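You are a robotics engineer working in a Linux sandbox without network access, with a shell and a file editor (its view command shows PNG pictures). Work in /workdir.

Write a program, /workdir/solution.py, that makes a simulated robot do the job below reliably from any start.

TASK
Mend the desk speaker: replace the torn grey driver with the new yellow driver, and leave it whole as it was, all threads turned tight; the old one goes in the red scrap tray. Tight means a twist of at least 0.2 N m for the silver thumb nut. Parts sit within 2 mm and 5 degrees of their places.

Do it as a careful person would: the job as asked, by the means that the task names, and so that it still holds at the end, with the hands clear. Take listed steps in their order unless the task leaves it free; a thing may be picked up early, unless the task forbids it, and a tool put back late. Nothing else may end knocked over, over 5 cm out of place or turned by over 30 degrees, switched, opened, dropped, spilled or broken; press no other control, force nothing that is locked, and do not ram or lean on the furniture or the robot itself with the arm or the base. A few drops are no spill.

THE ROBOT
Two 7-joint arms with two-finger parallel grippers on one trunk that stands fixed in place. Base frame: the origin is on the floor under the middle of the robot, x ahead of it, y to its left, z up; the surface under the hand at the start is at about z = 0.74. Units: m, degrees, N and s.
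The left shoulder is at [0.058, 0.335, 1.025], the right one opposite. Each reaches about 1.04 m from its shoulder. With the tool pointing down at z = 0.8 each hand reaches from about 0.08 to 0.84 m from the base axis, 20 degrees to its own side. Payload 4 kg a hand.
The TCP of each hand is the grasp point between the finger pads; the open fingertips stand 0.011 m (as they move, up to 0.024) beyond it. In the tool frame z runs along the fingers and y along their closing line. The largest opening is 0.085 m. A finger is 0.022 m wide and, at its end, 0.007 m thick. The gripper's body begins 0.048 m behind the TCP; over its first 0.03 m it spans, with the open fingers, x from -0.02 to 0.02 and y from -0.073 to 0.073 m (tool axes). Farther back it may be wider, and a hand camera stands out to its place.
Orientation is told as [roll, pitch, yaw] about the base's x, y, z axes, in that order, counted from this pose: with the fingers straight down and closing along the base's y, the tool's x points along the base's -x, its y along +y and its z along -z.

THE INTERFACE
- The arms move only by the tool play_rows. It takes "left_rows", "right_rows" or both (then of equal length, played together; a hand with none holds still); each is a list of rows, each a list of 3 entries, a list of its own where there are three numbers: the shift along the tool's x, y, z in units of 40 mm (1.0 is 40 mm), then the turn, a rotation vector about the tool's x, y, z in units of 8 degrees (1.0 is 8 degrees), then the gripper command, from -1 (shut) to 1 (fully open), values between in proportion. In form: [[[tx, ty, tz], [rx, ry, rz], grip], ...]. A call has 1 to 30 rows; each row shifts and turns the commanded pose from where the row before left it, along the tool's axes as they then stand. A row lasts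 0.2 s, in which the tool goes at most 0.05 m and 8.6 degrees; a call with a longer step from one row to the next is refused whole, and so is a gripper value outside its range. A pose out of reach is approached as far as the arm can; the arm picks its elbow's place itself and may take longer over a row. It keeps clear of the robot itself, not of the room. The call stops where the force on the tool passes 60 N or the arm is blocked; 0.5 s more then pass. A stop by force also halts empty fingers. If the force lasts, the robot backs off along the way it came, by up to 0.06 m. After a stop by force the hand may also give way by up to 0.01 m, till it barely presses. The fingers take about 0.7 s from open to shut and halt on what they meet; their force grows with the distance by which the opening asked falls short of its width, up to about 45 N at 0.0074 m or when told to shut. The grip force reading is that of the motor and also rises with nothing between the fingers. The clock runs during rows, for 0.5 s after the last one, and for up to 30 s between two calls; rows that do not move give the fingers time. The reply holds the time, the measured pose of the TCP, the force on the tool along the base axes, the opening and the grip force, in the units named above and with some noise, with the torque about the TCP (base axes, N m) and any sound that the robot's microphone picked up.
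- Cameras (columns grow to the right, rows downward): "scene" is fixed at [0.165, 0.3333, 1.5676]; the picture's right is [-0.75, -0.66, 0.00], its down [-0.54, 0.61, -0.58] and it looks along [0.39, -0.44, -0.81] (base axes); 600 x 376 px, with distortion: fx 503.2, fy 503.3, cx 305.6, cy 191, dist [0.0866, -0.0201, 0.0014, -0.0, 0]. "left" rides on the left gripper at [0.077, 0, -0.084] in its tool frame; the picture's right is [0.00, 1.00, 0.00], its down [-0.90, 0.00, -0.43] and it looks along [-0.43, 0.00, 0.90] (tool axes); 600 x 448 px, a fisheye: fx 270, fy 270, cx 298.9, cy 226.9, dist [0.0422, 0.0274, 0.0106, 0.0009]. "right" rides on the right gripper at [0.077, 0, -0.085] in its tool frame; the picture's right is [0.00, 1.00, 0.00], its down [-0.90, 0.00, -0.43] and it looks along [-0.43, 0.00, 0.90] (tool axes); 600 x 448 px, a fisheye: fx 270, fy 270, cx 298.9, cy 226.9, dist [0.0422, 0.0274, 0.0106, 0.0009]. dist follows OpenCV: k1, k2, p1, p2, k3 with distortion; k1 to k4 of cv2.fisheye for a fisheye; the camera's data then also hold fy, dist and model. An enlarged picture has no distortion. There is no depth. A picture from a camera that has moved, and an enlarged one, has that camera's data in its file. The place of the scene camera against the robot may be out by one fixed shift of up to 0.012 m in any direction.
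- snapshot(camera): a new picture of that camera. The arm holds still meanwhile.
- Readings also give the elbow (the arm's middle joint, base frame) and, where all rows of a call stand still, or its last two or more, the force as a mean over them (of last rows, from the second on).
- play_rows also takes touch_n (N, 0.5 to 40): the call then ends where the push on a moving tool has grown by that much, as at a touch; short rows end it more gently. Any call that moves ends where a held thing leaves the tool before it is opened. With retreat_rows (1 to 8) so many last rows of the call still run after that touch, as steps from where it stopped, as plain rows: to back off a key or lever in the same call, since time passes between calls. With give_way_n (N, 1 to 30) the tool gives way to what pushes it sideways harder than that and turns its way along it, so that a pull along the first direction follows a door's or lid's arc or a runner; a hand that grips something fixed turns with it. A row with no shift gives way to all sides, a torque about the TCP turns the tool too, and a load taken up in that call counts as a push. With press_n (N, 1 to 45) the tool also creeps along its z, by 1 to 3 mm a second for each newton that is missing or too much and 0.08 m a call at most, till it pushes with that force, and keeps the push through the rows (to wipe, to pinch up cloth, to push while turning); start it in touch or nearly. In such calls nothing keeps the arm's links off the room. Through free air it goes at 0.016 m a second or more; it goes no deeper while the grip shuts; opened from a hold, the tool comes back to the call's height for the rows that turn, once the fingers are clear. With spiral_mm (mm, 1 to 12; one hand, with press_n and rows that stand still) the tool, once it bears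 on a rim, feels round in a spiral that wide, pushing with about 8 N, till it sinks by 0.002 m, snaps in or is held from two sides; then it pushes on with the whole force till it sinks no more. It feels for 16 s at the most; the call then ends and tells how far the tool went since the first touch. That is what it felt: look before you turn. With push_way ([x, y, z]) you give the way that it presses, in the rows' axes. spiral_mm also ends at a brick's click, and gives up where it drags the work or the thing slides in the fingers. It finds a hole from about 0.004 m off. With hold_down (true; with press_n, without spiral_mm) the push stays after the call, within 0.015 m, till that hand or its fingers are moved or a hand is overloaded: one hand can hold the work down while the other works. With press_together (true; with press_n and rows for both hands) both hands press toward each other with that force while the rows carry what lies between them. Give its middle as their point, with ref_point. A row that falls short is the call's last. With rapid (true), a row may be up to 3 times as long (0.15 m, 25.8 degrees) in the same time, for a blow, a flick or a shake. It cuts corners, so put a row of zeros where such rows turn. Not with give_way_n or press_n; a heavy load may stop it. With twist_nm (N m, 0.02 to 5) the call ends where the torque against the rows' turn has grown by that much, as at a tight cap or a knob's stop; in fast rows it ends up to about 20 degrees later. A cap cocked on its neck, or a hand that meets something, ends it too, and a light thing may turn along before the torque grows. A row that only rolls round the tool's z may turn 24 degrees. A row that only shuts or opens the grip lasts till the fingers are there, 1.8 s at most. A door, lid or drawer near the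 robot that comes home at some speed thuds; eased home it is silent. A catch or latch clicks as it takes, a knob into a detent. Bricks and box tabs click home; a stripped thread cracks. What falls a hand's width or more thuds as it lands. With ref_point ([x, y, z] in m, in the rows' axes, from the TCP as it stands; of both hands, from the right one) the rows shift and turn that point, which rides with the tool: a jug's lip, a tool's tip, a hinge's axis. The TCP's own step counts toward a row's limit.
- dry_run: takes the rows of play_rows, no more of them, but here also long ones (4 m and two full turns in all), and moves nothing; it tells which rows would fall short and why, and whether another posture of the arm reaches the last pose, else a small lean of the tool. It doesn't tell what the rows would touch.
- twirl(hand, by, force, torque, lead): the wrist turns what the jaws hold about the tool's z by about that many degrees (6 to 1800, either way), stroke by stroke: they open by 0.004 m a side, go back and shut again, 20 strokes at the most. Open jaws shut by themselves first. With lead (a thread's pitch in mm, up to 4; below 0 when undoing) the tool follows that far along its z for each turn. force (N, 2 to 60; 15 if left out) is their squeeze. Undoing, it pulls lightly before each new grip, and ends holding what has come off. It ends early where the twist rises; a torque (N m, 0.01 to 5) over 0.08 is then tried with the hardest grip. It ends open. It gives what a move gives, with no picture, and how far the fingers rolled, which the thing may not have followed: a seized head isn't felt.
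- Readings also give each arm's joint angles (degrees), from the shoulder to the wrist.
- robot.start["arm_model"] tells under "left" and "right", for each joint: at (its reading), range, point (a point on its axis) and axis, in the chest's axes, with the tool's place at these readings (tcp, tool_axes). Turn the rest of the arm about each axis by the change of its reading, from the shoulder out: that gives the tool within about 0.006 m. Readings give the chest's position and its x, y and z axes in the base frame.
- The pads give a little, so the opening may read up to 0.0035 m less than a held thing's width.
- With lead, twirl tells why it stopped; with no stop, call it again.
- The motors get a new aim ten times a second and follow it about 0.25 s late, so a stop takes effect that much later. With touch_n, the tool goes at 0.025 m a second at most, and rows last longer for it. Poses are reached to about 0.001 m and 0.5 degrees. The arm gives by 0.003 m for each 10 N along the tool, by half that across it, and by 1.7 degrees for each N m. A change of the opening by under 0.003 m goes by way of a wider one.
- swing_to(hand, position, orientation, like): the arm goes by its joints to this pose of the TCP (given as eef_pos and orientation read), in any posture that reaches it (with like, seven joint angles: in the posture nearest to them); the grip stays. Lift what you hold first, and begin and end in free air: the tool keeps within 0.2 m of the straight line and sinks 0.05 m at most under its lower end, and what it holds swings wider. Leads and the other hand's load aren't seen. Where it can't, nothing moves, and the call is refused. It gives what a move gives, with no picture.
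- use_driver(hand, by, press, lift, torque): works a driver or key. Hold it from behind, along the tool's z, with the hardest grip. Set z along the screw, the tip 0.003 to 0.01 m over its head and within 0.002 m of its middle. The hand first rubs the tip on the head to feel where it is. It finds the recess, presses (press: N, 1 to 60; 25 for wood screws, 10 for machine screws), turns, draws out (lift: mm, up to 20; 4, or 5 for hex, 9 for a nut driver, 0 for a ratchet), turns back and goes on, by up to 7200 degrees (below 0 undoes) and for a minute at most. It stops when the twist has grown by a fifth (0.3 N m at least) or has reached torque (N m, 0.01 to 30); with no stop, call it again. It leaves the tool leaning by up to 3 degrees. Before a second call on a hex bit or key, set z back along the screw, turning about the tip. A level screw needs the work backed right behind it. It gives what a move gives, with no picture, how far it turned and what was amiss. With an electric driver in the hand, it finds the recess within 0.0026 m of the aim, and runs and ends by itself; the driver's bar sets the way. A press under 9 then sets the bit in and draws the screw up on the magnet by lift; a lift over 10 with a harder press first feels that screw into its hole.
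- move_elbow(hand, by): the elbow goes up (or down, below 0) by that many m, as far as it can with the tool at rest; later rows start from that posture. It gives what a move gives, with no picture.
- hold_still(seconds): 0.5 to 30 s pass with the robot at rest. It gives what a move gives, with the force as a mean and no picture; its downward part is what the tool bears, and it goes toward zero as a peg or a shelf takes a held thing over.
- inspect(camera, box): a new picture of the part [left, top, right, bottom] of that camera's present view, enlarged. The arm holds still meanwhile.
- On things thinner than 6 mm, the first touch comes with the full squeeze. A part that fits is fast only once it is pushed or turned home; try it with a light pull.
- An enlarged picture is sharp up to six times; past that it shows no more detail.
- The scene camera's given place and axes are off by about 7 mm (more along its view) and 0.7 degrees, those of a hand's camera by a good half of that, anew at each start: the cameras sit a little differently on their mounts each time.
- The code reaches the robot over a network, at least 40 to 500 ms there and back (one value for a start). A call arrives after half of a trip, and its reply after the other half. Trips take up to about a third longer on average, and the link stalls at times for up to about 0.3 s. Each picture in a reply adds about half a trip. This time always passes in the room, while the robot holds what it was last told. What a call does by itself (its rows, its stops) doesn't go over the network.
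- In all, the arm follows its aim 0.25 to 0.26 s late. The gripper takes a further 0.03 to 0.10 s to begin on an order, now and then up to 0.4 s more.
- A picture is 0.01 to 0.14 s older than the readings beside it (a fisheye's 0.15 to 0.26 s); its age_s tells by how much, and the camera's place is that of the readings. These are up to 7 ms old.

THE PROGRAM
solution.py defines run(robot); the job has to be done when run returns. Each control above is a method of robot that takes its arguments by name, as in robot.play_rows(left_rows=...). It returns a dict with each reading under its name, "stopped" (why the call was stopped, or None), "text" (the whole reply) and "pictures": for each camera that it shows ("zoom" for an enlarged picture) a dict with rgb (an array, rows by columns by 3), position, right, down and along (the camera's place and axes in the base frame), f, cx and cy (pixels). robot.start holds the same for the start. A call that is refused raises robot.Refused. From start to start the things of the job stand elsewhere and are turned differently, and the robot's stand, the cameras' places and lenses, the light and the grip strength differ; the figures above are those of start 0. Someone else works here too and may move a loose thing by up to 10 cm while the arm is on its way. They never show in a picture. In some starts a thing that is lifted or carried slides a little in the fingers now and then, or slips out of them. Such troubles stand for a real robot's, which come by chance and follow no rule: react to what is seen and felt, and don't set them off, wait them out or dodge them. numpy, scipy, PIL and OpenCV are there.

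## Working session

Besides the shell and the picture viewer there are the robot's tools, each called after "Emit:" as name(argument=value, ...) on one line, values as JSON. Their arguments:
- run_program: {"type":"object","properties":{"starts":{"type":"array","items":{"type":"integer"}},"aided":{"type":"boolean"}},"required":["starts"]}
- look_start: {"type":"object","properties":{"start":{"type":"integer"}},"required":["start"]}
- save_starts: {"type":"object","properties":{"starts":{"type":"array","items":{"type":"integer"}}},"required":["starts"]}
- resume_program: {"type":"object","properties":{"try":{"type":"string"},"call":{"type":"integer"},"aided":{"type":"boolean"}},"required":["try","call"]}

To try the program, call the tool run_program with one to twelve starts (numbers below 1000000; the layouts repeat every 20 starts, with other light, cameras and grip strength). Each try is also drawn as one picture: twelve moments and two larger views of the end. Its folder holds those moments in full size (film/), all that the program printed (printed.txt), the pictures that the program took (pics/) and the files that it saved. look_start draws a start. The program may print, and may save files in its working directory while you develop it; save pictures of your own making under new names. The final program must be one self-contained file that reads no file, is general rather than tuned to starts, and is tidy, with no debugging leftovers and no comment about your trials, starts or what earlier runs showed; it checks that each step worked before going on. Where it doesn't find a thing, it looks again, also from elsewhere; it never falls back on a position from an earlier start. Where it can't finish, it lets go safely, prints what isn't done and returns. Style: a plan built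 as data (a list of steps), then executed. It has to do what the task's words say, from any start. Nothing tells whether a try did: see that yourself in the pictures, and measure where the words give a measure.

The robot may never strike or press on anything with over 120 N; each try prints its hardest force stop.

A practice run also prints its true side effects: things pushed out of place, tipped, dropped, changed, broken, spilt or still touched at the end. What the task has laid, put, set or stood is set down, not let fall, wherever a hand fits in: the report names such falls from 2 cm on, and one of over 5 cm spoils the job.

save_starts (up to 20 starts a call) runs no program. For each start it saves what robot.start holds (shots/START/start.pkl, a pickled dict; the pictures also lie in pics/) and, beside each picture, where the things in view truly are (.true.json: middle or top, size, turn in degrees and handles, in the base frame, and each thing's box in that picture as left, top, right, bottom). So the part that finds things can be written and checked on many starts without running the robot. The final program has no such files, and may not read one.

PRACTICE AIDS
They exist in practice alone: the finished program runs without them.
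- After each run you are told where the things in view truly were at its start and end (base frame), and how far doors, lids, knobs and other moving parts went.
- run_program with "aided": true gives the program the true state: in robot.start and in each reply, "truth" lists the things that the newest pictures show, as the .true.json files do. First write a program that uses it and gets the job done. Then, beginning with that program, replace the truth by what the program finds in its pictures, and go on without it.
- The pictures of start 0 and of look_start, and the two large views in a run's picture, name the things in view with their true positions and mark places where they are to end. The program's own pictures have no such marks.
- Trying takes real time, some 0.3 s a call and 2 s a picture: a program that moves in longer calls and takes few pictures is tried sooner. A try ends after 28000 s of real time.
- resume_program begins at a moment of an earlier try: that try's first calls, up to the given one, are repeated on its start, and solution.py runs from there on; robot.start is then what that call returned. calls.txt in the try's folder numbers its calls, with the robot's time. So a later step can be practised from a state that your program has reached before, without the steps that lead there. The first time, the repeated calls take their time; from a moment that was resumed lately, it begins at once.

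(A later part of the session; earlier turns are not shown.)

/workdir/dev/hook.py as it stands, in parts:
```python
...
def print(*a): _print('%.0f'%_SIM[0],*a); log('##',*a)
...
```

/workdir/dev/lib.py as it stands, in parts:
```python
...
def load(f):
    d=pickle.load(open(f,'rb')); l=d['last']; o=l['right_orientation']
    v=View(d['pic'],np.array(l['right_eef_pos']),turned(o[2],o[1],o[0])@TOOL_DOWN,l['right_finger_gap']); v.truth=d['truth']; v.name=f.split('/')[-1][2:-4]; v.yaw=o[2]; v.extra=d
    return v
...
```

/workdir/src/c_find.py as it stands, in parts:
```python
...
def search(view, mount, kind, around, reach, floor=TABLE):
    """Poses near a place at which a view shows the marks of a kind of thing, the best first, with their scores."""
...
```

Emit:
run_program(starts=[0,4,5,6,7,9,11,12], aided=true)

```text
start 0: the program ran to its end; ended at 853 s after 356 calls; force stops 0; side effects: none; picture: runs/027_start0/film.png
truly, at the start (base frame, m): wooden speaker cabinet middle [0.513, -0.054, 0.796], turned -93.0 degrees; new yellow driver middle [0.542, -0.27, 0.758], turned -107.0 degrees; black clamp plate middle [0.514, -0.03, 0.82], turned -93.0 degrees; silver grille middle [0.514, -0.03, 0.826], turned -93.0 degrees; red rubber washer middle [0.516, 0.017, 0.835], turned -93.0 degrees; red rubber washer middle [0.511, -0.077, 0.835], turned -93.0 degrees; silver thumb nut middle [0.516, 0.017, 0.847], turned -93.0 degrees; silver thumb nut middle [0.511, -0.077, 0.847], turned -93.0 degrees; torn grey driver middle [0.514, -0.03, 0.8], turned -93.0 degrees; scrap top [0.61, 0.205, 0.744], turned -90.0 degrees; red scrap tray middle [0.61, 0.205, 0.755], turned -90.0 degrees; desk speaker leaflet middle [0.716, -0.103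, 0.873], turned -89.0 degrees; red silicone pad middle [0.425, 0.405, 0.744], turned 0.0 degrees; press plate middle [0.595, 0.415, 0.757], turned -90.0 degrees; yellow buffer middle [0.442, 0.55, 0.746], turned -90.0 degrees; black thumb nut middle [0.382, 0.539, 0.747], turned -90.0 degrees
truly, at the end (base frame, m): wooden speaker cabinet middle [0.511, -0.054, 0.796], turned -96.0 degrees; new yellow driver middle [0.513, -0.03, 0.8], turned -105.0 degrees; black clamp plate middle [0.513, -0.029, 0.82], turned -96.0 degrees; silver grille middle [0.514, -0.029, 0.826], turned -96.0 degrees; red rubber washer middle [0.519, 0.017, 0.835], turned -27.0 degrees; red rubber washer middle [0.508, -0.077, 0.835], turned -166.0 degrees; silver thumb nut middle [0.518, 0.017, 0.847], turned 63.0 degrees; silver thumb nut middle [0.508, -0.077, 0.847], turned 100.0 degrees; torn grey driver middle [0.611, 0.201, 0.762], turned -102.0 degrees; scrap top [0.61, 0.205, 0.744], turned -90.0 degrees; desk speaker leaflet middle [0.716, -0.103, 0.873], turned -89.0 degrees; red silicone pad middle [0.425, 0.405, 0.744], turned 0.0 degrees; black thumb nut middle [0.382, 0.539, 0.747], turned -90.0 degrees; red scrap tray middle [0.61, 0.205, 0.755], turned -90.0 degrees; yellow buffer middle [0.442, 0.55, 0.746], turned -90.0 degrees; black thumb nut middle [0.382, 0.601, 0.747], turned -90.0 degrees
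853 The speaker is mended.

start 4: the program ran to its end; ended at 737 s after 344 calls; force stops 0; side effects: none; picture: runs/027_start4/film.png
truly, at the start (base frame, m): wooden speaker cabinet middle [0.438, -0.02, 0.796], turned -68.0 degrees; new yellow driver middle [0.549, -0.202, 0.758], turned -79.0 degrees; black clamp plate middle [0.429, 0.002, 0.82], turned -68.0 degrees; silver grille middle [0.429, 0.002, 0.826], turned -68.0 degrees; red rubber washer middle [0.411, 0.045, 0.835], turned -68.0 degrees; red rubber washer middle [0.446, -0.042, 0.835], turned -68.0 degrees; silver thumb nut middle [0.411, 0.045, 0.847], turned -68.0 degrees; silver thumb nut middle [0.446, -0.042, 0.847], turned -68.0 degrees; torn grey driver middle [0.429, 0.002, 0.8], turned -68.0 degrees; scrap top [0.56, 0.205, 0.744], turned -90.0 degrees; red scrap tray middle [0.56, 0.205, 0.755], turned -90.0 degrees; press plate middle [0.545, 0.415, 0.757], turned -90.0 degrees; red silicone pad middle [0.375, 0.405, 0.744], turned 0.0 degrees; desk speaker leaflet middle [0.742, 0.012, 0.873], turned -92.0 degrees
truly, at the end (base frame, m): wooden speaker cabinet middle [0.439, -0.018, 0.796], turned -69.0 degrees; new yellow driver middle [0.43, 0.003, 0.8], turned -83.0 degrees; black clamp plate middle [0.43, 0.004, 0.82], turned -69.0 degrees; silver grille middle [0.431, 0.005, 0.826], turned -68.0 degrees; red rubber washer middle [0.413, 0.048, 0.835], turned -1.0 degrees; red rubber washer middle [0.448, -0.04, 0.835], turned -47.0 degrees; silver thumb nut middle [0.413, 0.048, 0.847], turned 50.0 degrees; silver thumb nut middle [0.448, -0.04, 0.847], turned 44.0 degrees; torn grey driver middle [0.56, 0.207, 0.762], turned -70.0 degrees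; scrap top [0.56, 0.205, 0.744], turned -90.0 degrees; red silicone pad middle [0.375, 0.405, 0.744], turned 0.0 degrees; black thumb nut middle [0.332, 0.539, 0.747], turned -90.0 degrees; red scrap tray middle [0.56, 0.205, 0.755], turned -90.0 degrees; yellow buffer middle [0.392, 0.55, 0.746], turned -90.0 degrees; black thumb nut middle [0.332, 0.601, 0.747], turned -90.0 degrees; yellow buffer middle [0.392, 0.605, 0.746], turned -90.0 degrees
737 The speaker is mended.

start 5: the program ran to its end; ended at 826 s after 355 calls; force stops 0; side effects: none; picture: runs/027_start5/film.png
truly, at the start (base frame, m): wooden speaker cabinet middle [0.386, -0.219, 0.796], turned -65.0 degrees; new yellow driver middle [0.512, -0.338, 0.758], turned -90.0 degrees; black clamp plate middle [0.375, -0.197, 0.82], turned -65.0 degrees; silver grille middle [0.375, -0.197, 0.826], turned -65.0 degrees; red rubber washer middle [0.355, -0.155, 0.835], turned -65.0 degrees; red rubber washer middle [0.396, -0.24, 0.835], turned -65.0 degrees; silver thumb nut middle [0.355, -0.155, 0.847], turned -65.0 degrees; silver thumb nut middle [0.396, -0.24, 0.847], turned -65.0 degrees; torn grey driver middle [0.375, -0.197, 0.8], turned -65.0 degrees; scrap top [0.428, 0.063, 0.744], turned 55.0 degrees; desk speaker leaflet middle [0.668, -0.147, 0.873], turned -88.0 degrees; red scrap tray middle [0.428, 0.063, 0.755], turned 55.0 degrees
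truly, at the end (base frame, m): wooden speaker cabinet middle [0.382, -0.222, 0.796], turned -67.0 degrees; new yellow driver middle [0.373, -0.201, 0.8], turned -96.0 degrees; black clamp plate middle [0.373, -0.201, 0.82], turned -66.0 degrees; silver grille middle [0.372, -0.2, 0.826], turned -66.0 degrees; red rubber washer middle [0.354, -0.158, 0.835], turned -57.0 degrees; red rubber washer middle [0.392, -0.244, 0.835], turned -68.0 degrees; silver thumb nut middle [0.354, -0.157, 0.847], turned 126.0 degrees; silver thumb nut middle [0.392, -0.244, 0.847], turned 40.0 degrees; torn grey driver middle [0.428, 0.063, 0.762], turned -64.0 degrees; scrap top [0.428, 0.063, 0.744], turned 55.0 degrees; red silicone pad middle [0.325, 0.355, 0.744], turned 0.0 degrees; black thumb nut middle [0.282, 0.489, 0.747], turned -90.0 degrees; yellow buffer middle [0.342, 0.5, 0.746], turned -90.0 degrees; black thumb nut middle [0.282, 0.551, 0.747], turned -90.0 degrees; yellow buffer middle [0.342, 0.555, 0.746], turned -90.0 degrees; red scrap tray middle [0.428, 0.063, 0.755], turned 55.0 degrees
826 The speaker is mended.

start 6: the program ran to its end; ended at 766 s after 350 calls; force stops 0; side effects: none; picture: runs/027_start6/film.png
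truly, at the start (base frame, m): wooden speaker cabinet middle [0.45, -0.242, 0.796], turned -116.0 degrees; new yellow driver middle [0.474, -0.383, 0.758], turned -101.0 degrees; black clamp plate middle [0.461, -0.22, 0.82], turned -116.0 degrees; silver grille middle [0.461, -0.22, 0.826], turned -116.0 degrees; red rubber washer middle [0.481, -0.178, 0.835], turned -116.0 degrees; red rubber washer middle [0.44, -0.263, 0.835], turned -116.0 degrees; silver thumb nut middle [0.481, -0.178, 0.847], turned -116.0 degrees; silver thumb nut middle [0.44, -0.263, 0.847], turned -116.0 degrees; torn grey driver middle [0.461, -0.22, 0.8], turned -116.0 degrees; scrap top [0.462, -0.03, 0.744], turned -17.0 degrees; red scrap tray middle [0.462, -0.03, 0.755], turned -17.0 degrees; red silicone pad middle [0.325, 0.255, 0.744], turned 0.0 degrees; desk speaker leaflet middle [0.688, -0.155, 0.873], turned -93.0 degrees; press plate middle [0.495, 0.265, 0.757], turned -90.0 degrees
truly, at the end (base frame, m): wooden speaker cabinet middle [0.452, -0.244, 0.796], turned -114.0 degrees; new yellow driver middle [0.462, -0.222, 0.8], turned -135.0 degrees; black clamp plate middle [0.463, -0.223, 0.82], turned -114.0 degrees; silver grille middle [0.463, -0.222, 0.826], turned -115.0 degrees; red rubber washer middle [0.482, -0.179, 0.835], turned -95.0 degrees; red rubber washer middle [0.443, -0.265, 0.835], turned -99.0 degrees; silver thumb nut middle [0.481, -0.179, 0.847], turned 51.0 degrees; silver thumb nut middle [0.443, -0.265, 0.847], turned 87.0 degrees; torn grey driver middle [0.463, -0.03, 0.762], turned -114.0 degrees; scrap top [0.462, -0.03, 0.744], turned -17.0 degrees; desk speaker leaflet middle [0.688, -0.155, 0.873], turned -93.0 degrees; red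 scrap tray middle [0.462, -0.03, 0.755], turned -17.0 degrees; yellow buffer middle [0.342, 0.4, 0.746], turned -90.0 degrees; yellow buffer middle [0.342, 0.455, 0.746], turned -90.0 degrees; black thumb nut middle [0.282, 0.389, 0.747], turned -90.0 degrees; black thumb nut middle [0.282, 0.451, 0.747], turned -90.0 degrees
766 The speaker is mended.

start 7: the program ran to its end; ended at 844 s after 356 calls; force stops 0; side effects: none; picture: runs/027_start7/film.png
truly, at the start (base frame, m): wooden speaker cabinet middle [0.409, -0.09, 0.796], turned -100.0 degrees; new yellow driver middle [0.48, -0.182, 0.758], turned -77.0 degrees; black clamp plate middle [0.413, -0.066, 0.82], turned -100.0 degrees; silver grille middle [0.413, -0.066, 0.826], turned -100.0 degrees; red rubber washer middle [0.422, -0.02, 0.835], turned -100.0 degrees; red rubber washer middle [0.405, -0.113, 0.835], turned -100.0 degrees; silver thumb nut middle [0.422, -0.02, 0.847], turned -100.0 degrees; silver thumb nut middle [0.405, -0.113, 0.847], turned -100.0 degrees; torn grey driver middle [0.413, -0.066, 0.8], turned -100.0 degrees; scrap top [0.431, 0.127, 0.744], turned 103.0 degrees; red scrap tray middle [0.431, 0.127, 0.755], turned 103.0 degrees; desk speaker leaflet middle [0.686, -0.084, 0.873], turned -101.0 degrees
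truly, at the end (base frame, m): wooden speaker cabinet middle [0.408, -0.09, 0.796], turned -101.0 degrees; new yellow driver middle [0.413, -0.067, 0.8], turned -153.0 degrees; black clamp plate middle [0.413, -0.068, 0.82], turned -101.0 degrees; silver grille middle [0.412, -0.067, 0.826], turned -101.0 degrees; red rubber washer middle [0.421, -0.02, 0.835], turned -103.0 degrees; red rubber washer middle [0.403, -0.113, 0.835], turned -83.0 degrees; silver thumb nut middle [0.422, -0.021, 0.847], turned 151.0 degrees; silver thumb nut middle [0.403, -0.113, 0.847], turned 75.0 degrees; torn grey driver middle [0.433, 0.121, 0.762], turned -100.0 degrees; scrap top [0.431, 0.127, 0.744], turned 103.0 degrees; red scrap tray middle [0.431, 0.127, 0.755], turned 103.0 degrees; red silicone pad middle [0.375, 0.455, 0.744], turned 0.0 degrees; desk speaker leaflet middle [0.686, -0.084, 0.873], turned -101.0 degrees; black thumb nut middle [0.332, 0.589, 0.747], turned -90.0 degrees; yellow buffer middle [0.392, 0.6, 0.746], turned -90.0 degrees; press plate middle [0.545, 0.465, 0.757], turned -90.0 degrees
844 The speaker is mended.

start 9: the program ran to its end; ended at 994 s after 408 calls; force stops 0; side effects: none; picture: runs/027_start9/film.png
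truly, at the start (base frame, m): wooden speaker cabinet middle [0.391, -0.182, 0.796], turned -130.0 degrees; new yellow driver middle [0.46, -0.327, 0.758], turned -82.0 degrees; black clamp plate middle [0.407, -0.163, 0.82], turned -130.0 degrees; silver grille middle [0.407, -0.163, 0.826], turned -130.0 degrees; red rubber washer middle [0.437, -0.128, 0.835], turned -130.0 degrees; red rubber washer middle [0.376, -0.199, 0.835], turned -130.0 degrees; silver thumb nut middle [0.437, -0.127, 0.847], turned -130.0 degrees; silver thumb nut middle [0.376, -0.199, 0.847], turned -130.0 degrees; torn grey driver middle [0.407, -0.163, 0.8], turned -130.0 degrees; scrap top [0.445, 0.035, 0.744], turned 33.0 degrees; desk speaker leaflet middle [0.673, -0.222, 0.873], turned -94.0 degrees; red scrap tray middle [0.445, 0.035, 0.755], turned 33.0 degrees
truly, at the end (base frame, m): wooden speaker cabinet middle [0.393, -0.179, 0.796], turned -127.0 degrees; new yellow driver middle [0.407, -0.16, 0.8], turned -85.0 degrees; black clamp plate middle [0.408, -0.16, 0.82], turned -127.0 degrees; silver grille middle [0.408, -0.16, 0.826], turned -127.0 degrees; red rubber washer middle [0.436, -0.123, 0.835], turned -116.0 degrees; red rubber washer middle [0.379, -0.197, 0.835], turned -111.0 degrees; silver thumb nut middle [0.436, -0.123, 0.847], turned -20.0 degrees; silver thumb nut middle [0.379, -0.198, 0.847], turned -11.0 degrees; torn grey driver middle [0.448, 0.039, 0.762], turned 37.0 degrees; scrap top [0.445, 0.035, 0.744], turned 33.0 degrees; desk speaker leaflet middle [0.673, -0.222, 0.873], turned -94.0 degrees; red scrap tray middle [0.445, 0.035, 0.755], turned 33.0 degrees; black thumb nut middle [0.282, 0.439, 0.747], turned -90.0 degrees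; yellow buffer middle [0.342, 0.45, 0.746], turned -90.0 degrees; black thumb nut middle [0.282, 0.501, 0.747], turned -90.0 degrees; yellow buffer middle [0.342, 0.505, 0.746], turned -90.0 degrees
600 start nut inner nut: the thread doesn't take the inner nut
994 The speaker is mended.

start 11: the program ran to its end; ended at 863 s after 375 calls; force stops 0; side effects: none; picture: runs/027_start11/film.png
truly, at the start (base frame, m): wooden speaker cabinet middle [0.393, -0.134, 0.796], turned -140.0 degrees; new yellow driver middle [0.374, -0.346, 0.758], turned -113.0 degrees; black clamp plate middle [0.412, -0.118, 0.82], turned -140.0 degrees; silver grille middle [0.412, -0.118, 0.826], turned -140.0 degrees; red rubber washer middle [0.447, -0.088, 0.835], turned -140.0 degrees; red rubber washer middle [0.376, -0.149, 0.835], turned -140.0 degrees; silver thumb nut middle [0.447, -0.088, 0.847], turned -140.0 degrees; silver thumb nut middle [0.376, -0.149, 0.847], turned -140.0 degrees; torn grey driver middle [0.412, -0.118, 0.8], turned -140.0 degrees; scrap top [0.51, 0.105, 0.744], turned -90.0 degrees; red scrap tray middle [0.51, 0.105, 0.755], turned -90.0 degrees; desk speaker leaflet middle [0.681, -0.184, 0.873], turned -87.0 degrees; press plate middle [0.495, 0.315, 0.757], turned -90.0 degrees; red silicone pad middle [0.325, 0.305, 0.744], turned 0.0 degrees
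truly, at the end (base frame, m): wooden speaker cabinet middle [0.393, -0.132, 0.796], turned -141.0 degrees; new yellow driver middle [0.41, -0.117, 0.8], turned -59.0 degrees; black clamp plate middle [0.412, -0.117, 0.82], turned -141.0 degrees; silver grille middle [0.412, -0.118, 0.826], turned -141.0 degrees; red rubber washer middle [0.448, -0.088, 0.835], turned -155.0 degrees; red rubber washer middle [0.374, -0.146, 0.835], turned -124.0 degrees; silver thumb nut middle [0.448, -0.087, 0.847], turned -53.0 degrees; silver thumb nut middle [0.375, -0.146, 0.847], turned -35.0 degrees; torn grey driver middle [0.509, 0.105, 0.762], turned -151.0 degrees; scrap top [0.51, 0.105, 0.744], turned -90.0 degrees; desk speaker leaflet middle [0.681, -0.184, 0.873], turned -87.0 degrees; yellow buffer middle [0.342, 0.45, 0.746], turned -90.0 degrees; black thumb nut middle [0.282, 0.439, 0.747], turned -90.0 degrees; yellow buffer middle [0.342, 0.505, 0.746], turned -90.0 degrees; black thumb nut middle [0.282, 0.501, 0.747], turned -90.0 degrees; red silicone pad middle [0.325, 0.305, 0.744], turned 0.0 degrees
863 The speaker is mended.

start 12: the program ran to its end; ended at 67 s after 39 calls; force stops 0; side effects: none; picture: runs/027_start12/film.png
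truly, at the start (base frame, m): wooden speaker cabinet middle [0.392, -0.186, 0.796], turned -140.0 degrees; new yellow driver middle [0.449, -0.421, 0.758], turned -90.0 degrees; black clamp plate middle [0.41, -0.171, 0.82], turned -140.0 degrees; silver grille middle [0.41, -0.171, 0.826], turned -140.0 degrees; red rubber washer middle [0.446, -0.14, 0.835], turned -140.0 degrees; red rubber washer middle [0.374, -0.201, 0.835], turned -140.0 degrees; silver thumb nut middle [0.446, -0.14, 0.847], turned -140.0 degrees; silver thumb nut middle [0.374, -0.201, 0.847], turned -140.0 degrees; torn grey driver middle [0.41, -0.171, 0.8], turned -140.0 degrees; scrap top [0.51, 0.005, 0.744], turned -90.0 degrees; red scrap tray middle [0.51, 0.005, 0.755], turned -90.0 degrees; press plate middle [0.495, 0.215, 0.757], turned -90.0 degrees; red silicone pad middle [0.325, 0.205, 0.744], turned 0.0 degrees; desk speaker leaflet middle [0.683, -0.196, 0.873], turned -90.0 degrees; yellow buffer middle [0.342, 0.35, 0.746], turned -90.0 degrees; black thumb nut middle [0.282, 0.339, 0.747], turned -90.0 degrees
truly, at the end (base frame, m): wooden speaker cabinet middle [0.392, -0.186, 0.796], turned -140.0 degrees; new yellow driver middle [0.449, -0.421, 0.758], turned -90.0 degrees; black clamp plate middle [0.41, -0.171, 0.82], turned -140.0 degrees; silver grille middle [0.41, -0.171, 0.826], turned -140.0 degrees; red rubber washer middle [0.446, -0.14, 0.835], turned -140.0 degrees; red rubber washer middle [0.374, -0.201, 0.835], turned -140.0 degrees; silver thumb nut middle [0.446, -0.14, 0.847], turned -140.0 degrees; silver thumb nut middle [0.374, -0.201, 0.847], turned -140.0 degrees; torn grey driver middle [0.41, -0.171, 0.8], turned -140.0 degrees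; scrap top [0.51, 0.005, 0.744], turned -90.0 degrees; desk speaker leaflet middle [0.683, -0.196, 0.873], turned -90.0 degrees; yellow buffer middle [0.342, 0.405, 0.746], turned -90.0 degrees; black thumb nut middle [0.282, 0.401, 0.747], turned -90.0 degrees; yellow buffer middle [0.342, 0.35, 0.746], turned -90.0 degrees; black thumb nut middle [0.282, 0.339, 0.747], turned -90.0 degrees; red scrap tray middle [0.51, 0.005, 0.755], turned -90.0 degrees
26 unscrew inner nut: the fingers met something over the inner nut
37 unscrew inner nut: the fingers met something over the inner nut
49 unscrew inner nut: the fingers met something over the inner nut
60 unscrew inner nut: the arm fell short
67 Not done: unscrew inner nut; unscrew outer nut; remove inner washer; remove outer washer; remove grille; remove clamp plate; scrap old driver; install new driver; install clamp plate; install grille; install inner washer; install outer washer; start nut inner nut; run down inner nut; start nut outer nut; level outer nut and inner nut; tighten outer nut; tighten inner nut; check inner nut; check outer nut; withdraw
```

```bash
cd /workdir && cut -c1-260 runs/027_start12/log.txt | head -70
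```

```text
== stow left hand sim 0 real 0
  1 stow_left_    5.1 [0.3302 0.4184 1.0801] y0 e [ 0.2 -1.6  0.1] [0. 0. 0.] F [-0.4, 0.2, 0.3] T -0.02 g 0.0851 0.1 j7 147.4 el 0.5912  
== survey sim 5 real 4
      search cabinet [([0.393, -0.184], 0.96)]
      fit  cabinet [  0.3918  -0.1837   0.74     0.       0.     220.4419] moved [-1.   0.7  0. ] share 0.87 err [-0.2  2.3] z 0.74 yaw -140.0 tilt 0
  2 travel        9.9 [ 0.4693 -0.1843  1.0395] y-165 e [-0.7 -0.6 -0.5] [0.2 0.1 0.2] F [0.1, 0.8, -0.2] T -0.01 g 0.0852 0.1 j7 -22.3 el -0.3795  
      view 003_find lens [ 0.2 -0.9 -0.3]
      search cabinet [([0.395, -0.19], 1.0)]
      fit 003_find cabinet [  0.3935  -0.1881   0.74     0.       0.     220.4539] moved [-1.5  1.6  0. ] share 0.72 err [ 1.5 -2.1] z 0.74 yaw -140.0 tilt 0
      search scrap tray [([0.512, -0.001], 1.0), ([0.377, 0.191], 0.4), ([0.146, -0.04], 0.38), ([0.284, -0.466], 0.39)]
      fit 003_find scrap tray [ 0.5103 -0.0008  0.74    0.      0.      0.1707] moved [-1.7 -0.   0. ] share 0.73 err [ 0.3 -5.8] z 0.74 yaw -90.0 tilt 0
      search new driver [([0.452, -0.42], 1.0)]
      fit 003_find new driver [ 0.4503 -0.4218  0.74    0.      0.      0.    ] moved [-1.5 -1.5  0. ] share 1.00 err [ 1.3 -0.8] z 0.74 yaw -90.0 tilt 0
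== calibrate sim 10 real 12
  4 travel       12.4 [ 0.3927 -0.1892  1.0101] y-161 e [-0.8 -1.1  0.1] [-0.1  0.2 -0.2] F [-0.3, 0.1, -0.1] T -0.03 g 0.0852 0.0 j7 -18.6 el -0.3703  
      view 005_calibrate lens [ 0.3 -1.1 -0.1]
  6 travel       14.6 [ 0.4482 -0.1424  0.8993] y-134 e [ 0.7 -0.4 -0.7] [-0.1 -0.   0. ] F [-0.5, -0.1, -0.5] T 0.01 g 0.0852 0.2 j7 -11.0 el -0.3749  
      view 007_calibrate lens [ 0.2 -0.7  0. ]
  8 travel       18.2 [ 0.3939 -0.1871  0.9604] y-226 e [0.4 1.  0.4] [ 0.1 -0.2 -0. ] F [-0.3, -0.1, -0.1] T -0.04 g 0.0852 0.2 j7 -88.0 el -0.3752  
      view 009_calibrate lens [ 0.4 -0.7 -0. ]
 10 travel       21.8 [ 0.376  -0.2049  0.8969] y-327 e [ 0.  -1.9  0.9] [0.4 0.  0.3] F [0.0, 0.4, 0.0] T 0.03 g 0.0852 0.2 j7 -176.5 el -0.3256  
      view 011_calibrate lens [ 0.5 -0.9 -0. ]
      fit 011_calibrate cabinet [  0.3917  -0.1864   0.74     0.       0.     220.2372] moved [-1.8  1.7  0. ] share 0.91 err [-0.3 -0.4] z 0.74 yaw -140.0 tilt 0 mount [-0.003  -0.0017 -0.0024 -0.2823 -0.1376  0.1883]
== unscrew inner nut sim 22 real 31
 12 travel       23.4 [ 0.3763 -0.2053  0.897 ] y-327 e [ 2.2 -4.1  1. ] [ 0.7  0.4 -0.1] F [-0.5, 0.5, -0.5] T 0.03 g 0.0392 0.0 j7 -175.7 el -0.3259  
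      view 013_above_seat lens [ 0.4 -0.7 -0.3]
      fit 013_above_seat cabinet [  0.3919  -0.1862   0.74     0.       0.     220.1696] moved [0.3 0.1 0. ] share 1.00 err [-0.1 -0.2] z 0.74 yaw -140.0 tilt 0
 14 lower_over   24.6 [ 0.3755 -0.2057  0.8848] y-327 e [ 1.1 -4.6  1.2] [1.1 0.1 0.4] F [0.1, 0.3, 0.4] T -0.01 g 0.0392 0.0 j7 -175.7 el -0.3224  
 15 lower_over   25.5 [ 0.3756 -0.2057  0.885 ] y-327 e [ 1.2 -4.6 19.4] [1.  0.1 0.4] F [-0.1, -0.1, -0.2] T 0.01 g 0.0392 0.1 j7 -175.8 el -0.3224 STOP the arm fell short 
## unscrew inner nut: the fingers met something over the inner nut
 16 recover      26.5 [ 0.3756 -0.2057  0.885 ] y-327 e [0. 0. 0.] [-0. -0.  0.] F [0.0, -0.5, 0.1] T -0.04 g 0.0519 0.0 j7 -175.8 el -0.3224  
 17 travel       30.9 [ 0.4696 -0.1869  1.0406] y-165 e [-0.4 -0.7  0.6] [ 0.1  0.3 -0.2] F [0.4, -0.1, -0.5] T -0.01 g 0.0519 0.1 j7 -45.9 el -0.4642  
      view 018_find lens [ 0.  -0.9 -0.4]
      search cabinet [([0.392, -0.186], 0.98), ([0.329, -0.309], 0.33)]
      fit 018_find cabinet [  0.3919  -0.1851   0.74     0.       0.     220.2178] moved [-0.1  1.1  0. ] share 0.94 err [-0.1  0.9] z 0.74 yaw -140.0 tilt 0
 19 travel       35.2 [ 0.3805 -0.2007  0.9045] y-327 e [ 6.2 -0.7  8.5] [0.7 0.1 0.2] F [-0.2, -0.4, -0.6] T 0.0 g 0.0392 0.2 j7 -175.1 el -0.3247  
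      view 020_above_seat lens [ 0.7 -0.9  0.1]
      fit 020_above_seat cabinet [  0.3915  -0.1865   0.74     0.       0.     220.2051] moved [-0.4 -1.3  0. ] share 1.00 err [-0.5 -0.5] z 0.74 yaw -140.0 tilt 0
 21 lower_over   36.3 [ 0.3783 -0.203   0.891 ] y-327 e [ 4.4 -1.7  7.4] [0.8 0.3 0.2] F [-0.1, -0.1, 0.1] T 0.03 g 0.0392 0.1 j7 -175.9 el -0.3251  
 22 lower_over   37.4 [ 0.3784 -0.2038  0.8867] y-327 e [ 4.5 -2.5 21.1] [1.2 0.4 0.3] F [0.2, 0.2, 1.2] T 0.01 g 0.0392 0.0 j7 -175.4 el -0.3271 STOP the arm fell short 
## unscrew inner nut: the fingers met something over the inner nut
 23 recover      38.4 [ 0.3784 -0.2039  0.8867] y-327 e [ 0.  -0.1  0. ] [-0.  0. -0.] F [-0.2, -0.5, 1.2] T 0.01 g 0.0519 0.0 j7 -175.4 el -0.3271  
 24 travel       42.8 [ 0.4681 -0.1863  1.0399] y-165 e [-1.9  0.2 -0.1] [ 0.1 -0.2 -0.1] F [-0.2, 0.3, 0.9] T -0.03 g 0.0519 0.0 j7 -46.6 el -0.4615  
      view 025_find lens [ 0.3 -0.7  0.3]
      search cabinet [([0.392, -0.186], 0.98), ([0.329, -0.309], 0.34)]
      fit 025_find cabinet [  0.392   -0.1853   0.74     0.       0.     220.2099] moved [0.  1.2 0. ] share 0.90 err [0.  0.7] z 0.74 yaw -140.0 tilt 0
 26 travel       46.9 [ 0.3811 -0.2014  0.9051] y-327 e [ 6.6 -1.3  9.1] [0.4 0.1 0.1] F [-0.1, -0.1, 0.9] T 0.0 g 0.0391 0.1 j7 -175.5 el -0.3242  
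      view 027_above_seat lens [ 0.8 -0.9  0.3]
      fit 027_above_seat cabinet [  0.3914  -0.1865   0.74     0.       0.     220.2268] moved [-0.7 -1.3  0. ] share 1.00 err [-0.6 -0.5] z 0.74 yaw -140.0 tilt 0
 28 lower_over   48.0 [ 0.3787 -0.2034  0.8914] y-327 e [ 4.9 -2.   7.8] [1.1 0.1 0.2] F [-0.9, 0.1, 0.9] T -0.02 g 0.0391 0.2 j7 -175.4 el -0.3243  
 29 lower_over   49.0 [ 0.3783 -0.2045  0.8871] y-327 e [ 4.5 -3.1 21.5] [0.9 0.2 0.2] F [0.3, 0.0, 0.2] T -0.05 g 0.0391 0.0 j7 -175.9 el -0.3229 STOP the arm fell short 
## unscrew inner nut: the fingers met something over the inner nut
 30 recover      50.0 [ 0.3783 -0.2044  0.8872] y-327 e [0.  0.1 0.1] [-0.1 -0.1  0.3] F [-0.3, 0.1, 0.2] T 0.0 g 0.052 0.2 j7 -175.7 el -0.3229  
 31 travel       54.4 [ 0.4678 -0.1863  1.0404] y-165 e [-2.2  0.2  0.4] [ 0.2 -0.1 -0. ] F [0.4, -0.3, 0.1] T 0.02 g 0.052 0.1 j7 -46.1 el -0.4619  
      view 032_find lens [ 0.4 -0.9 -0.6]
      search cabinet [([0.392, -0.184], 0.98), ([0.329, -0.31], 0.34)]
      fit 032_find cabinet [  0.3916  -0.1849   0.74     0.       0.     220.2241] moved [-0.4 -1.3  0. ] share 0.96 err [-0.4  1.1] z 0.74 yaw -140.0 tilt 0
 33 travel       59.3 [ 0.375  -0.2021  0.898 ] y-327 e [ 0.9 -2.4  2. ] [0.7 0.2 0.5] F [-1.2, 0.2, 0.0] T 0.01 g 0.0389 0.0 j7 -175.3 el -0.3179  
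      view 034_above_seat lens [ 0.3 -0.6 -0.4]
      fit 034_above_seat cabinet [  0.3918  -0.1866   0.74     0.       0.     220.1936] moved [ 0.2 -1.7  0. ] share 1.00 err [-0.2 -0.6] z 0.74 yaw -140.0 tilt 0
 35 lower_over   60.4 [ 0.375  -0.2021  0.898 ] y-326 e [ 0.7 -0.7 14.4] [0.7 0.2 0.5] F [0.7, -1.1, -0.1] T 0.02 g 0.0389 0.1 j7 -175.3 el -0.3179 STOP the arm fell short 
## unscrew inner nut: the arm fell short
 36 recover      61.4 [ 0.375  -0.2021  0.898 ] y-326 e [0. 0. 0.] [0. 0. 0.] F [-0.6, 0.6, -0.2] T -0.02 g 0.0519 0.0 j7 -175.3 el -0.3179  
 37 travel       65.6 [ 0.4693 -0.1879  1.0392] y-165 e [-0.7 -1.3 -0.8] [ 0.1  0.1 -0.2] F [0.3, 0.1, -0.4] T -0.02 g 0.0519 0.1 j7 -46.3 el -0.4601  
      view 038_find lens [ 0.1 -0.9  0. ]
      search cabinet [([0.392, -0.187], 0.98)]
      fit 038_find cabinet [  0.3919  -0.1852   0.74     0.       0.     220.2565] moved [-0.1  1.4  0. ] share 0.94 err [-0.1  0.8] z 0.74 yaw -140.0 tilt 0
 39 travel       67.4 [ 0.4693 -0.1879  1.0394] y-165 e [-0.5 -0.9 -0.6] [ 0.1  0.1 -0.2] F [0.0, 0.3, 0.9] T -0.03 g 0.0558 0.0 j7 -46.3 el -0.4635  
## Not done: unscrew inner nut; unscrew outer nut; remove inner washer; remove outer washer; remove grille; remove clamp plate; scrap old driver; install new driver; install clamp plate; install grille; install inner washer; install outer washer; start nut inn
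```

```bash
cd /workdir && awk '/== start nut inner/,/== start nut outer/' runs/027_start9/log.txt | cut -c1-230 | head -120
```

```text
== start nut inner nut sim 494 real 787
213 travel      497.7 [ 0.4998 -0.2193  0.8045] y-230 e [ 0.8 -0.7 -1.1] [-0.1  0.  -0.1] F [-0.3, -0.2, -0.3] T 0.05 g 0.0387 0.0 j7 -66.5 el -0.2802  
      view 214_above_lying lens [-0.8 -0.8 -0.2]
      search thumb nut [([0.502, -0.221], 0.92)]
      fit 214_above_lying thumb nut [ 0.5006 -0.2205  0.74    0.      0.      0.    ] moved [-1.4  0.1  0. ] share 1.00 err [ 0.6 -0.5] z 0.74 yaw -96.0 tilt 0
215 lower_over  499.3 [ 0.4997 -0.2204  0.7821] y-230 e [-0.9  0.1 -1.5] [-0.1  0.  -0.1] F [0.6, 0.3, -0.2] T -0.04 g 0.0387 0.1 j7 -66.3 el -0.2763  
216 lower_over  500.8 [ 0.5003 -0.22    0.7662] y-230 e [-0.3  0.5  0.6] [-0.1  0.  -0.1] F [-0.2, -0.6, 0.4] T 0.02 g 0.0387 0.1 j7 -66.3 el -0.2734  
217 lift        502.1 [ 0.5003 -0.2201  0.7661] y-230 e [-0.2  0.3  0.3] [-0.1  0.  -0.1] F [0.1, 0.1, 0.1] T -0.03 g 0.0251 45.4 j7 -66.3 el -0.2734  
218 travel      506.9 [ 0.3735 -0.2011  0.8893] y-107 e [-0.9 -1.2  1.7] [-0.1 -0.2  0.2] F [0.6, 0.8, -0.5] T -0.01 g 0.0251 44.8 j7 29.7 el -0.3618  
      view 219_insert lens [-0.3 -0.6  0. ]
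      fit 219_insert thumb nut [   0.3738   -0.2007    0.8632    0.        0.     -106.8724] moved [0.1 0.  0. ] share 0.85 err [-0.2  0.3] z 0.863 yaw 28.0 tilt 1
      fit 219_insert cabinet [  0.3884  -0.1813   0.74     0.       0.     232.5448] moved [-0.   0.4  0. ] share 1.00 err [ 0.4 -0.3] z 0.74 yaw -128.0 tilt 0
220 insert      508.7 [ 0.3741 -0.2003  0.8817] y-107 e [ 0.  -0.4  1.1] [-0.1 -0.2  0.3] F [0.6, -0.3, -0.9] T 0.02 g 0.0251 44.9 j7 28.7 el -0.3603  
221 insert      510.4 [ 0.3744 -0.1997  0.8718] y-107 e [0.3 0.2 4.1] [-0.  -0.1  0.3] F [-0.2, -0.3, -0.4] T -0.01 g 0.0251 44.8 j7 27.6 el -0.3586 STOP  the force on the tool changed by as much as was asked; the  
222 grip_nut    511.3 [ 0.3744 -0.1997  0.8718] y-107 e [0. 0. 0.] [-0.   0.  -0.5] F [-0.6, 0.1, 0.5] T 0.01 g 0.0251 11.5 j7 27.2 el -0.3602  
223 stroke      517.8 [ 0.3741 -0.2002  0.871 ] y-327 e [-0.3 -0.5 -0.8] [ 0.2 -0.  -0.6] F [0.6, -0.9, 3.2] T 0.01 g 0.0251 11.0 j7 -158.1 el -0.2462  
224 grip_nut    523.3 [ 0.3748 -0.1991  0.8702] y-107 e [ 0.4  0.4 -0.9] [-0.   0.3  0.2] F [-2.2, 0.4, -0.5] T 0.01 g 0.0261 10.4 j7 -6.4 el -0.4836  
225 stroke      529.7 [ 0.3743 -0.1999  0.8677] y-327 e [-0.1 -0.4 -3.3] [ 0.1  0.  -0.1] F [-1.0, -0.6, 2.3] T -0.01 g 0.0246 8.6 j7 -176.7 el -0.3071  
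226 comes_off   531.3 [ 0.3744 -0.1999  0.8677] y-327 e [ 0.1  0.  -2. ] [0.  0.1 0.5] F [-2.6, 0.9, -0.4] T -0.03 g 0.0246 8.2 j7 -175.5 el -0.3038  
227 comes_off   532.8 [ 0.3743 -0.1999  0.8682] y-327 e [ 0.   0.  -3.5] [0.1 0.1 0.5] F [0.2, 0.9, -1.9] T 0.03 g 0.0252 8.7 j7 -174.0 el -0.2961  
228 comes_off   534.3 [ 0.3744 -0.2003  0.8698] y-327 e [ 0.1 -0.4 -3.9] [0.  0.1 0.6] F [-0.2, 0.4, -1.9] T 0.02 g 0.0252 8.5 j7 -172.7 el -0.2966  
229 comes_off   535.9 [ 0.3752 -0.1996  0.8713] y-327 e [ 0.9  0.3 -4.4] [-0.1  0.1  0.5] F [0.2, 0.8, -3.2] T -0.02 g 0.0252 8.3 j7 -172.7 el -0.2985  
230 start_nut   537.3 [ 0.3746 -0.2006  0.87  ] y-326 e [ 0.3 -0.7  0.3] [0.1 0.1 0.5] F [-2.2, -1.4, 0.6] T 0.03 g 0.0252 9.3 j7 -170.0 el -0.2877 STOP  the force on the tool changed by as much as was asked; the  
231 grip_nut    542.9 [ 0.3752 -0.1987  0.8709] y-107 e [ 0.8  0.8 -0.8] [-0.1  0.1 -0.3] F [2.2, -0.7, 0.0] T -0.02 g 0.0263 11.7 j7 -5.7 el -0.4787  
232 stroke      549.3 [ 0.3743 -0.2006  0.868 ] y-327 e [-0.2 -1.2 -3.6] [-0.6  0.2 -0. ] F [-0.3, -4.5, 2.9] T 0.02 g 0.0252 8.5 j7 -176.5 el -0.3001  
233 grip_nut    555.1 [ 0.3754 -0.1983  0.8703] y-107 e [ 1.   1.2 -0.8] [ 0.4 -0.3 -0.2] F [1.2, -0.7, -0.1] T -0.04 g 0.0256 12.0 j7 -10.1 el -0.4913  
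234 stroke      561.6 [ 0.3738 -0.2     0.8646] y-327 e [-0.7 -0.7 -6.4] [ 0.2 -0.  -0.3] F [-2.2, -3.6, 0.2] T 0.07 g 0.0252 8.6 j7 -176.7 el -0.3044  
235 comes_off   563.1 [ 0.3739 -0.1998  0.8646] y-327 e [ 0.1  0.2 -2. ] [0.1 0.1 0.3] F [0.2, -3.8, 0.1] T -0.01 g 0.0252 8.7 j7 -176.3 el -0.3048  
236 comes_off   564.7 [ 0.3731 -0.1993  0.8648] y-327 e [-0.7  0.7 -3.8] [0.  0.1 0.3] F [-0.6, -3.0, 0.2] T 0.02 g 0.0252 8.9 j7 -175.0 el -0.2959  
237 comes_off   566.2 [ 0.3742 -0.1987  0.8669] y-327 e [ 0.4  1.3 -3.7] [0.1 0.1 0.5] F [-1.3, -0.2, -1.7] T 0.01 g 0.0252 8.4 j7 -172.8 el -0.2944  
238 comes_off   567.7 [ 0.3744 -0.1979  0.8698] y-327 e [ 0.6  2.1 -2.8] [ 0.1 -0.   0.4] F [-0.2, -1.3, -1.7] T 0.0 g 0.0252 8.7 j7 -172.9 el -0.2961  
239 start_nut   569.0 [ 0.3738 -0.1991  0.8686] y-327 e [ 0.   0.9 -1.1] [0.2 0.  0.4] F [-1.5, -3.0, -0.6] T 0.04 g 0.0252 9.0 j7 -171.2 el -0.2876 STOP  the force on the tool changed by as much as was asked; the  
240 grip_nut    574.6 [ 0.3742 -0.1975  0.8721] y-107 e [-0.2  2.   0.4] [0.  0.1 0.1] F [-2.7, 1.5, 0.6] T -0.01 g 0.0263 12.0 j7 -7.6 el -0.4824  
241 stroke      581.0 [ 0.3726 -0.1997  0.8695] y-327 e [-1.8 -0.5 -2.3] [-0.3  0.5 -0.3] F [-3.3, -1.5, 1.5] T 0.02 g 0.0252 9.4 j7 -176.7 el -0.304  
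242 grip_nut    587.0 [ 0.3743 -0.197   0.8711] y-107 e [-0.1  2.5 -0. ] [ 0.4 -0.5  0.4] F [-5.7, 0.9, 0.8] T 0.0 g 0.0255 11.4 j7 -7.0 el -0.479  
243 stroke      593.5 [ 0.3736 -0.1992  0.8675] y-327 e [-0.8 -0.1 -3.6] [0.  0.1 0.1] F [-6.5, -1.1, 1.6] T 0.07 g 0.0251 8.3 j7 -176.2 el -0.3029  
244 comes_off   595.0 [ 0.3746 -0.1994  0.8676] y-327 e [ 1.  -0.2 -1.9] [-0.1  0.1 -0.2] F [-4.2, -2.5, -1.0] T 0.05 g 0.0251 8.7 j7 -175.3 el -0.3016  
245 comes_off   596.5 [ 0.3767 -0.1985  0.8691] y-327 e [ 3.1  0.7 -2.4] [ 0.  -0.6 -0.1] F [-1.6, -2.0, -1.5] T 0.01 g 0.0251 8.2 j7 -175.3 el -0.2989  
246 comes_off   598.1 [ 0.3778 -0.198   0.8706] y-327 e [ 4.2  1.2 -2.9] [ 0.2 -0.7 -0.1] F [-0.7, -1.2, -2.4] T 0.04 g 0.0251 8.2 j7 -173.2 el -0.2918  
247 start_nut   599.5 [ 0.3773 -0.2002  0.8676] y-327 e [ 3.7 -1.  -2.1] [ 0.3 -0.4 -0.2] F [-2.2, -3.0, -0.1] T 0.03 g 0.0251 7.9 j7 -170.5 el -0.2908 STOP  the force on the tool changed by as much as was asked; the  
## start nut inner nut: the thread doesn't take the inner nut
248 recover     600.6 [ 0.3778 -0.1979  0.8688] y-327 e [0.5 2.3 1.2] [-0.2 -0.5  0.5] F [-0.2, -0.4, 0.3] T 0.0 g 0.0391 0.1 j7 -170.9 el -0.2886  
249 travel      605.2 [ 0.47   -0.1789  1.0413] y-165 e [0.  2.4 1.3] [ 0.1 -0.2  0. ] F [0.0, 0.1, 0.4] T 0.01 g 0.0391 0.0 j7 -34.1 el -0.4201  
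      view 250_find lens [-0.8 -0.8 -0.2]
      search cabinet [([0.392, -0.178], 0.77)]
      fit 250_find cabinet [  0.3915  -0.1807   0.74     0.       0.     234.0423] moved [-0.5 -2.4  0. ] share 0.96 err [0.5 1.3] z 0.74 yaw -126.0 tilt 0
251 travel      608.7 [ 0.3772 -0.1983  0.8966] y-107 e [-0.8  1.   0.6] [-0.2 -0.1  0.3] F [0.4, 0.8, 0.5] T -0.01 g 0.0391 0.1 j7 -2.4 el -0.4751  
      view 252_above_seat lens [-0.6 -1.   0.3]
      fit 252_above_seat cabinet [  0.3912  -0.1816   0.74     0.       0.     233.9627] moved [-0.3 -0.9  0. ] share 1.00 err [0.2 0.4] z 0.74 yaw -126.0 tilt 0
253 lower_over  610.0 [ 0.3769 -0.1999  0.8901] y-107 e [-0.8  0.3  0.4] [-0.2 -0.   0.3] F [-0.1, -0.3, 0.2] T 0.01 g 0.0391 0.0 j7 -2.8 el -0.4778  
254 lower_over  611.5 [ 0.3768 -0.1997  0.8728] y-107 e [-0.9  0.5  1.1] [-0.2 -0.1 -0.1] F [0.3, -0.6, 0.6] T 0.01 g 0.0391 0.1 j7 -4.9 el -0.4727  
255 grip_nut    612.6 [ 0.3773 -0.2     0.8732] y-107 e [-0.1  0.   1.2] [-0.2 -0.1 -0.2] F [0.0, -0.1, -0.5] T 0.0 g 0.0257 10.7 j7 -4.7 el -0.4727  
256 stroke      619.1 [ 0.3773 -0.1999  0.8711] y-327 e [-0.1  0.1 -1.1] [ 0.2  0.  -0.2] F [0.1, -0.1, 2.4] T 0.03 g 0.0251 9.4 j7 -175.9 el -0.3034  
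257 grip_nut    624.6 [ 0.3774 -0.2003  0.8702] y-107 e [-0.3 -0.1 -0.9] [-0.1  0.   0.2] F [-1.4, -0.3, 0.3] T 0.04 g 0.0262 11.0 j7 -9.3 el -0.4895  
258 stroke      631.1 [ 0.377  -0.2002  0.8676] y-327 e [-0.6 -0.  -3.4] [-0.1 -0.1 -0. ] F [-1.5, 0.5, 3.3] T -0.03 g 0.0253 8.8 j7 -176.5 el -0.3008  
259 comes_off   633.4 [ 0.377  -0.2002  0.8676] y-327 e [ 0.  0. -2.] [-0.1 -0.1  0. ] F [1.5, 0.0, -0.6] T 0.01 g 0.0253 8.8 j7 -176.5 el -0.3047  
260 comes_off   635.7 [ 0.3773 -0.2009  0.8704] y-327 e [ 0.3 -0.7 -1.2] [-0.1 -0.1  0. ] F [0.8, -0.1, -2.5] T 0.01 g 0.0253 9.1 j7 -174.7 el -0.301  
261 comes_off   637.2 [ 0.3773 -0.201   0.8731] y-327 e [ 0.3 -0.8 -0.5] [-0.1 -0.1  0. ] F [-0.5, 0.1, -5.0] T 0.02 g 0.0253 8.9 j7 -173.6 el -0.2942  
262 comes_off   638.1 [ 0.3773 -0.201   0.8731] y-327 e [ 0.3 -0.8  1.5] [-0.1 -0.1  0. ] F [-1.1, -0.4, -0.6] T -0.02 g 0.0253 9.2 j7 -172.5 el -0.2932  
== run down inner nut sim 638 real 1037
263 grip_nut    644.1 [ 0.3774 -0.2001  0.8717] y-107 e [-0.3  0.1  1.2] [0.2 0.3 0.3] F [-1.7, 0.2, 0.4] T -0.01 g 0.026 11.0 j7 -10.9 el -0.498  
264 stroke      647.5 [ 0.3779 -0.1999  0.8703] y-327 e [0.3 0.3 0.2] [ 0.1  0.  -0.5] F [-3.2, -3.7, 0.7] T 0.03 g 0.0253 9.2 j7 -119.6 el -0.0823  
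265 grip_nut    653.6 [ 0.3784 -0.1997  0.8708] y-107 e [0.7 0.5 0.9] [0.1 0.1 0.2] F [0.5, 0.5, 5.1] T -0.03 g 0.0263 11.2 j7 -11.2 el -0.5006  
266 stroke      657.0 [ 0.3765 -0.1998  0.8675] y-327 e [-1.3  0.3 -1.9] [ 0.1  0.  -0.1] F [-2.0, -0.7, 0.4] T -0.07 g 0.0255 9.1 j7 -118.7 el -0.0822  
267 grip_nut    662.0 [ 0.3762 -0.1997  0.8676] y-107 e [-1.5  0.5 -1.7] [ 0.1 -0.   0.3] F [-4.1, 0.9, 0.1] T -0.04 g 0.0256 10.6 j7 -11.9 el -0.4972  
268 stroke      665.9 [ 0.3774 -0.1999  0.8676] y-327 e [-0.1  0.2 -0.8] [-0.1 -0.2 -0.2] F [-2.9, -3.4, 0.1] T 0.02 g 0.0252 9.4 j7 -118.5 el -0.0769  
269 grip_nut    671.3 [ 0.3775 -0.2002  0.8674] y-107 e [-0.2 -0.  -1.3] [0.1 0.1 0.3] F [-2.7, 1.4, -0.1] T 0.02 g 0.026 10.9 j7 -11.4 el -0.4978  
270 stroke      676.2 [ 0.3776 -0.2003  0.8663] y-327 e [-0.1 -0.1 -1.6] [-0.2  0.4  0.2] F [-2.5, 0.9, 0.0] T 0.01 g 0.0251 9.6 j7 -118.2 el -0.077  
271 grip_nut    681.2 [ 0.3775 -0.2002  0.8667] y-107 e [-0.2 -0.  -1.4] [ 0.  -0.2  0.2] F [-2.7, 0.1, -0.4] T 0.02 g 0.0254 12.6 j7 -11.8 el -0.4969  
272 stroke      683.0 [ 0.3775 -0.2     0.8644] y-178 e [-0.2  0.2 -2.8] [  0.7   0.2 148.7] F [-0.4, 0.0, 0.4] T -0.08 g 0.025 10.5 j7 -43.7 el -0.3567 STOP  the torque grew by the amount asked; the commanded pose is  
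273 grip_nut    687.4 [ 0.3782 -0.1996  0.8657] y-327 e [0.5 0.6 0.1] [ 0.1 -0.1  0.1] F [0.4, 0.0, 0.5] T -0.04 g 0.025 44.8 j7 -116.0 el -0.067  
274 stroke      690.8 [ 0.3779 -0.2026  0.8665] y-107 e [ 0.1 -2.5  0.3] [-0.1 -0.1  0.3] F [-5.7, -3.4, -0.6] T -0.03 g 0.025 44.6 j7 -9.7 el -0.4931  
275 grip_nut    696.2 [ 0.379  -0.2012  0.8669] y-327 e [ 1.3 -1.   0.7] [ 0.1 -0.2  0.2] F [1.2, -3.1, 1.3] T 0.02 g 0.0258 44.4 j7 -115.7 el -0.0642  
276 stroke      699.5 [ 0.3763 -0.2013  0.8677] y-107 e [-1.6 -1.   0.8] [0.  0.1 0.1] F [-4.0, -3.7, -0.9] T 0.0 g 0.0254 44.4 j7 -10.0 el -0.4924  
277 grip_nut    704.9 [ 0.3776 -0.1999  0.8677] y-327 e [-0.1  0.3  0.9] [ 0.3 -0.1  0.1] F [-0.1, 1.3, -0.2] T -0.01 g 0.0259 44.3 j7 -115.9 el -0.0687  
278 stroke      708.3 [ 0.3776 -0.2007  0.8685] y-107 e [-0.1 -0.6  0.9] [ 0.  -0.1  0.5] F [-3.9, -3.5, -2.1] T 0.01 g 0.0259 44.8 j7 -9.6 el -0.495  
279 ease        709.8 [ 0.3777 -0.2006  0.8686] y-107 e [ 0.  -0.4  0.9] [ 0.1 -0.2  0.6] F [0.2, 1.3, 0.1] T 0.0 g 0.0337 0.1 j7 -9.4 el -0.4937  
== start nut outer nut sim 710 real 1165
```

```bash
cd /workdir && python3 - <<'E'
import pickle,re,collections
d=pickle.load(open('runs/026_start0/dry.pkl','rb'))
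for tilt in (-30,50):
    print('tilt',tilt)
    for rel in range(-345,-120,30):
        row=''
        for reach in (0.28,0.35,0.42,0.49,0.56,0.63):
            for b in (-25,0,25,50):
                x=[e for e in d if e[:4]==(rel,reach,b,tilt)][0][4]['text']
                m=re.search(r'joint (\d)',x)
                row+='.' if 'every' in x else (m.group(1) if m else 'S' if 'stretched' in x else 'B')
            row+=' '
        print(rel,row)
E
```

```text
tilt -30
-345 4444 4444 .... .... .... .... 
-315 4444 .... .... .... .... .... 
-285 .... .... .... .... .... .... 
-255 .... .... .... .... .... .... 
-225 .... .... .... .... .... 46SS 
-195 .... .... .... .... .... 4444 
-165 .... .... .... .... .... 4444 
-135 .... .... .... .... .... S4S4 
tilt 50
-345 .... .... .... 6666 6666 6666 
-315 .... .... .... .... 6666 4644 
-285 .... .... .... .... .... .... 
-255 ...B .... .... .... .... .... 
-225 4444 .... .... .... .... .... 
-195 4444 4444 4444 .... .... .... 
-165 4444 4444 4444 .... .... .... 
-135 4444 .... .... .... .... .... 
```

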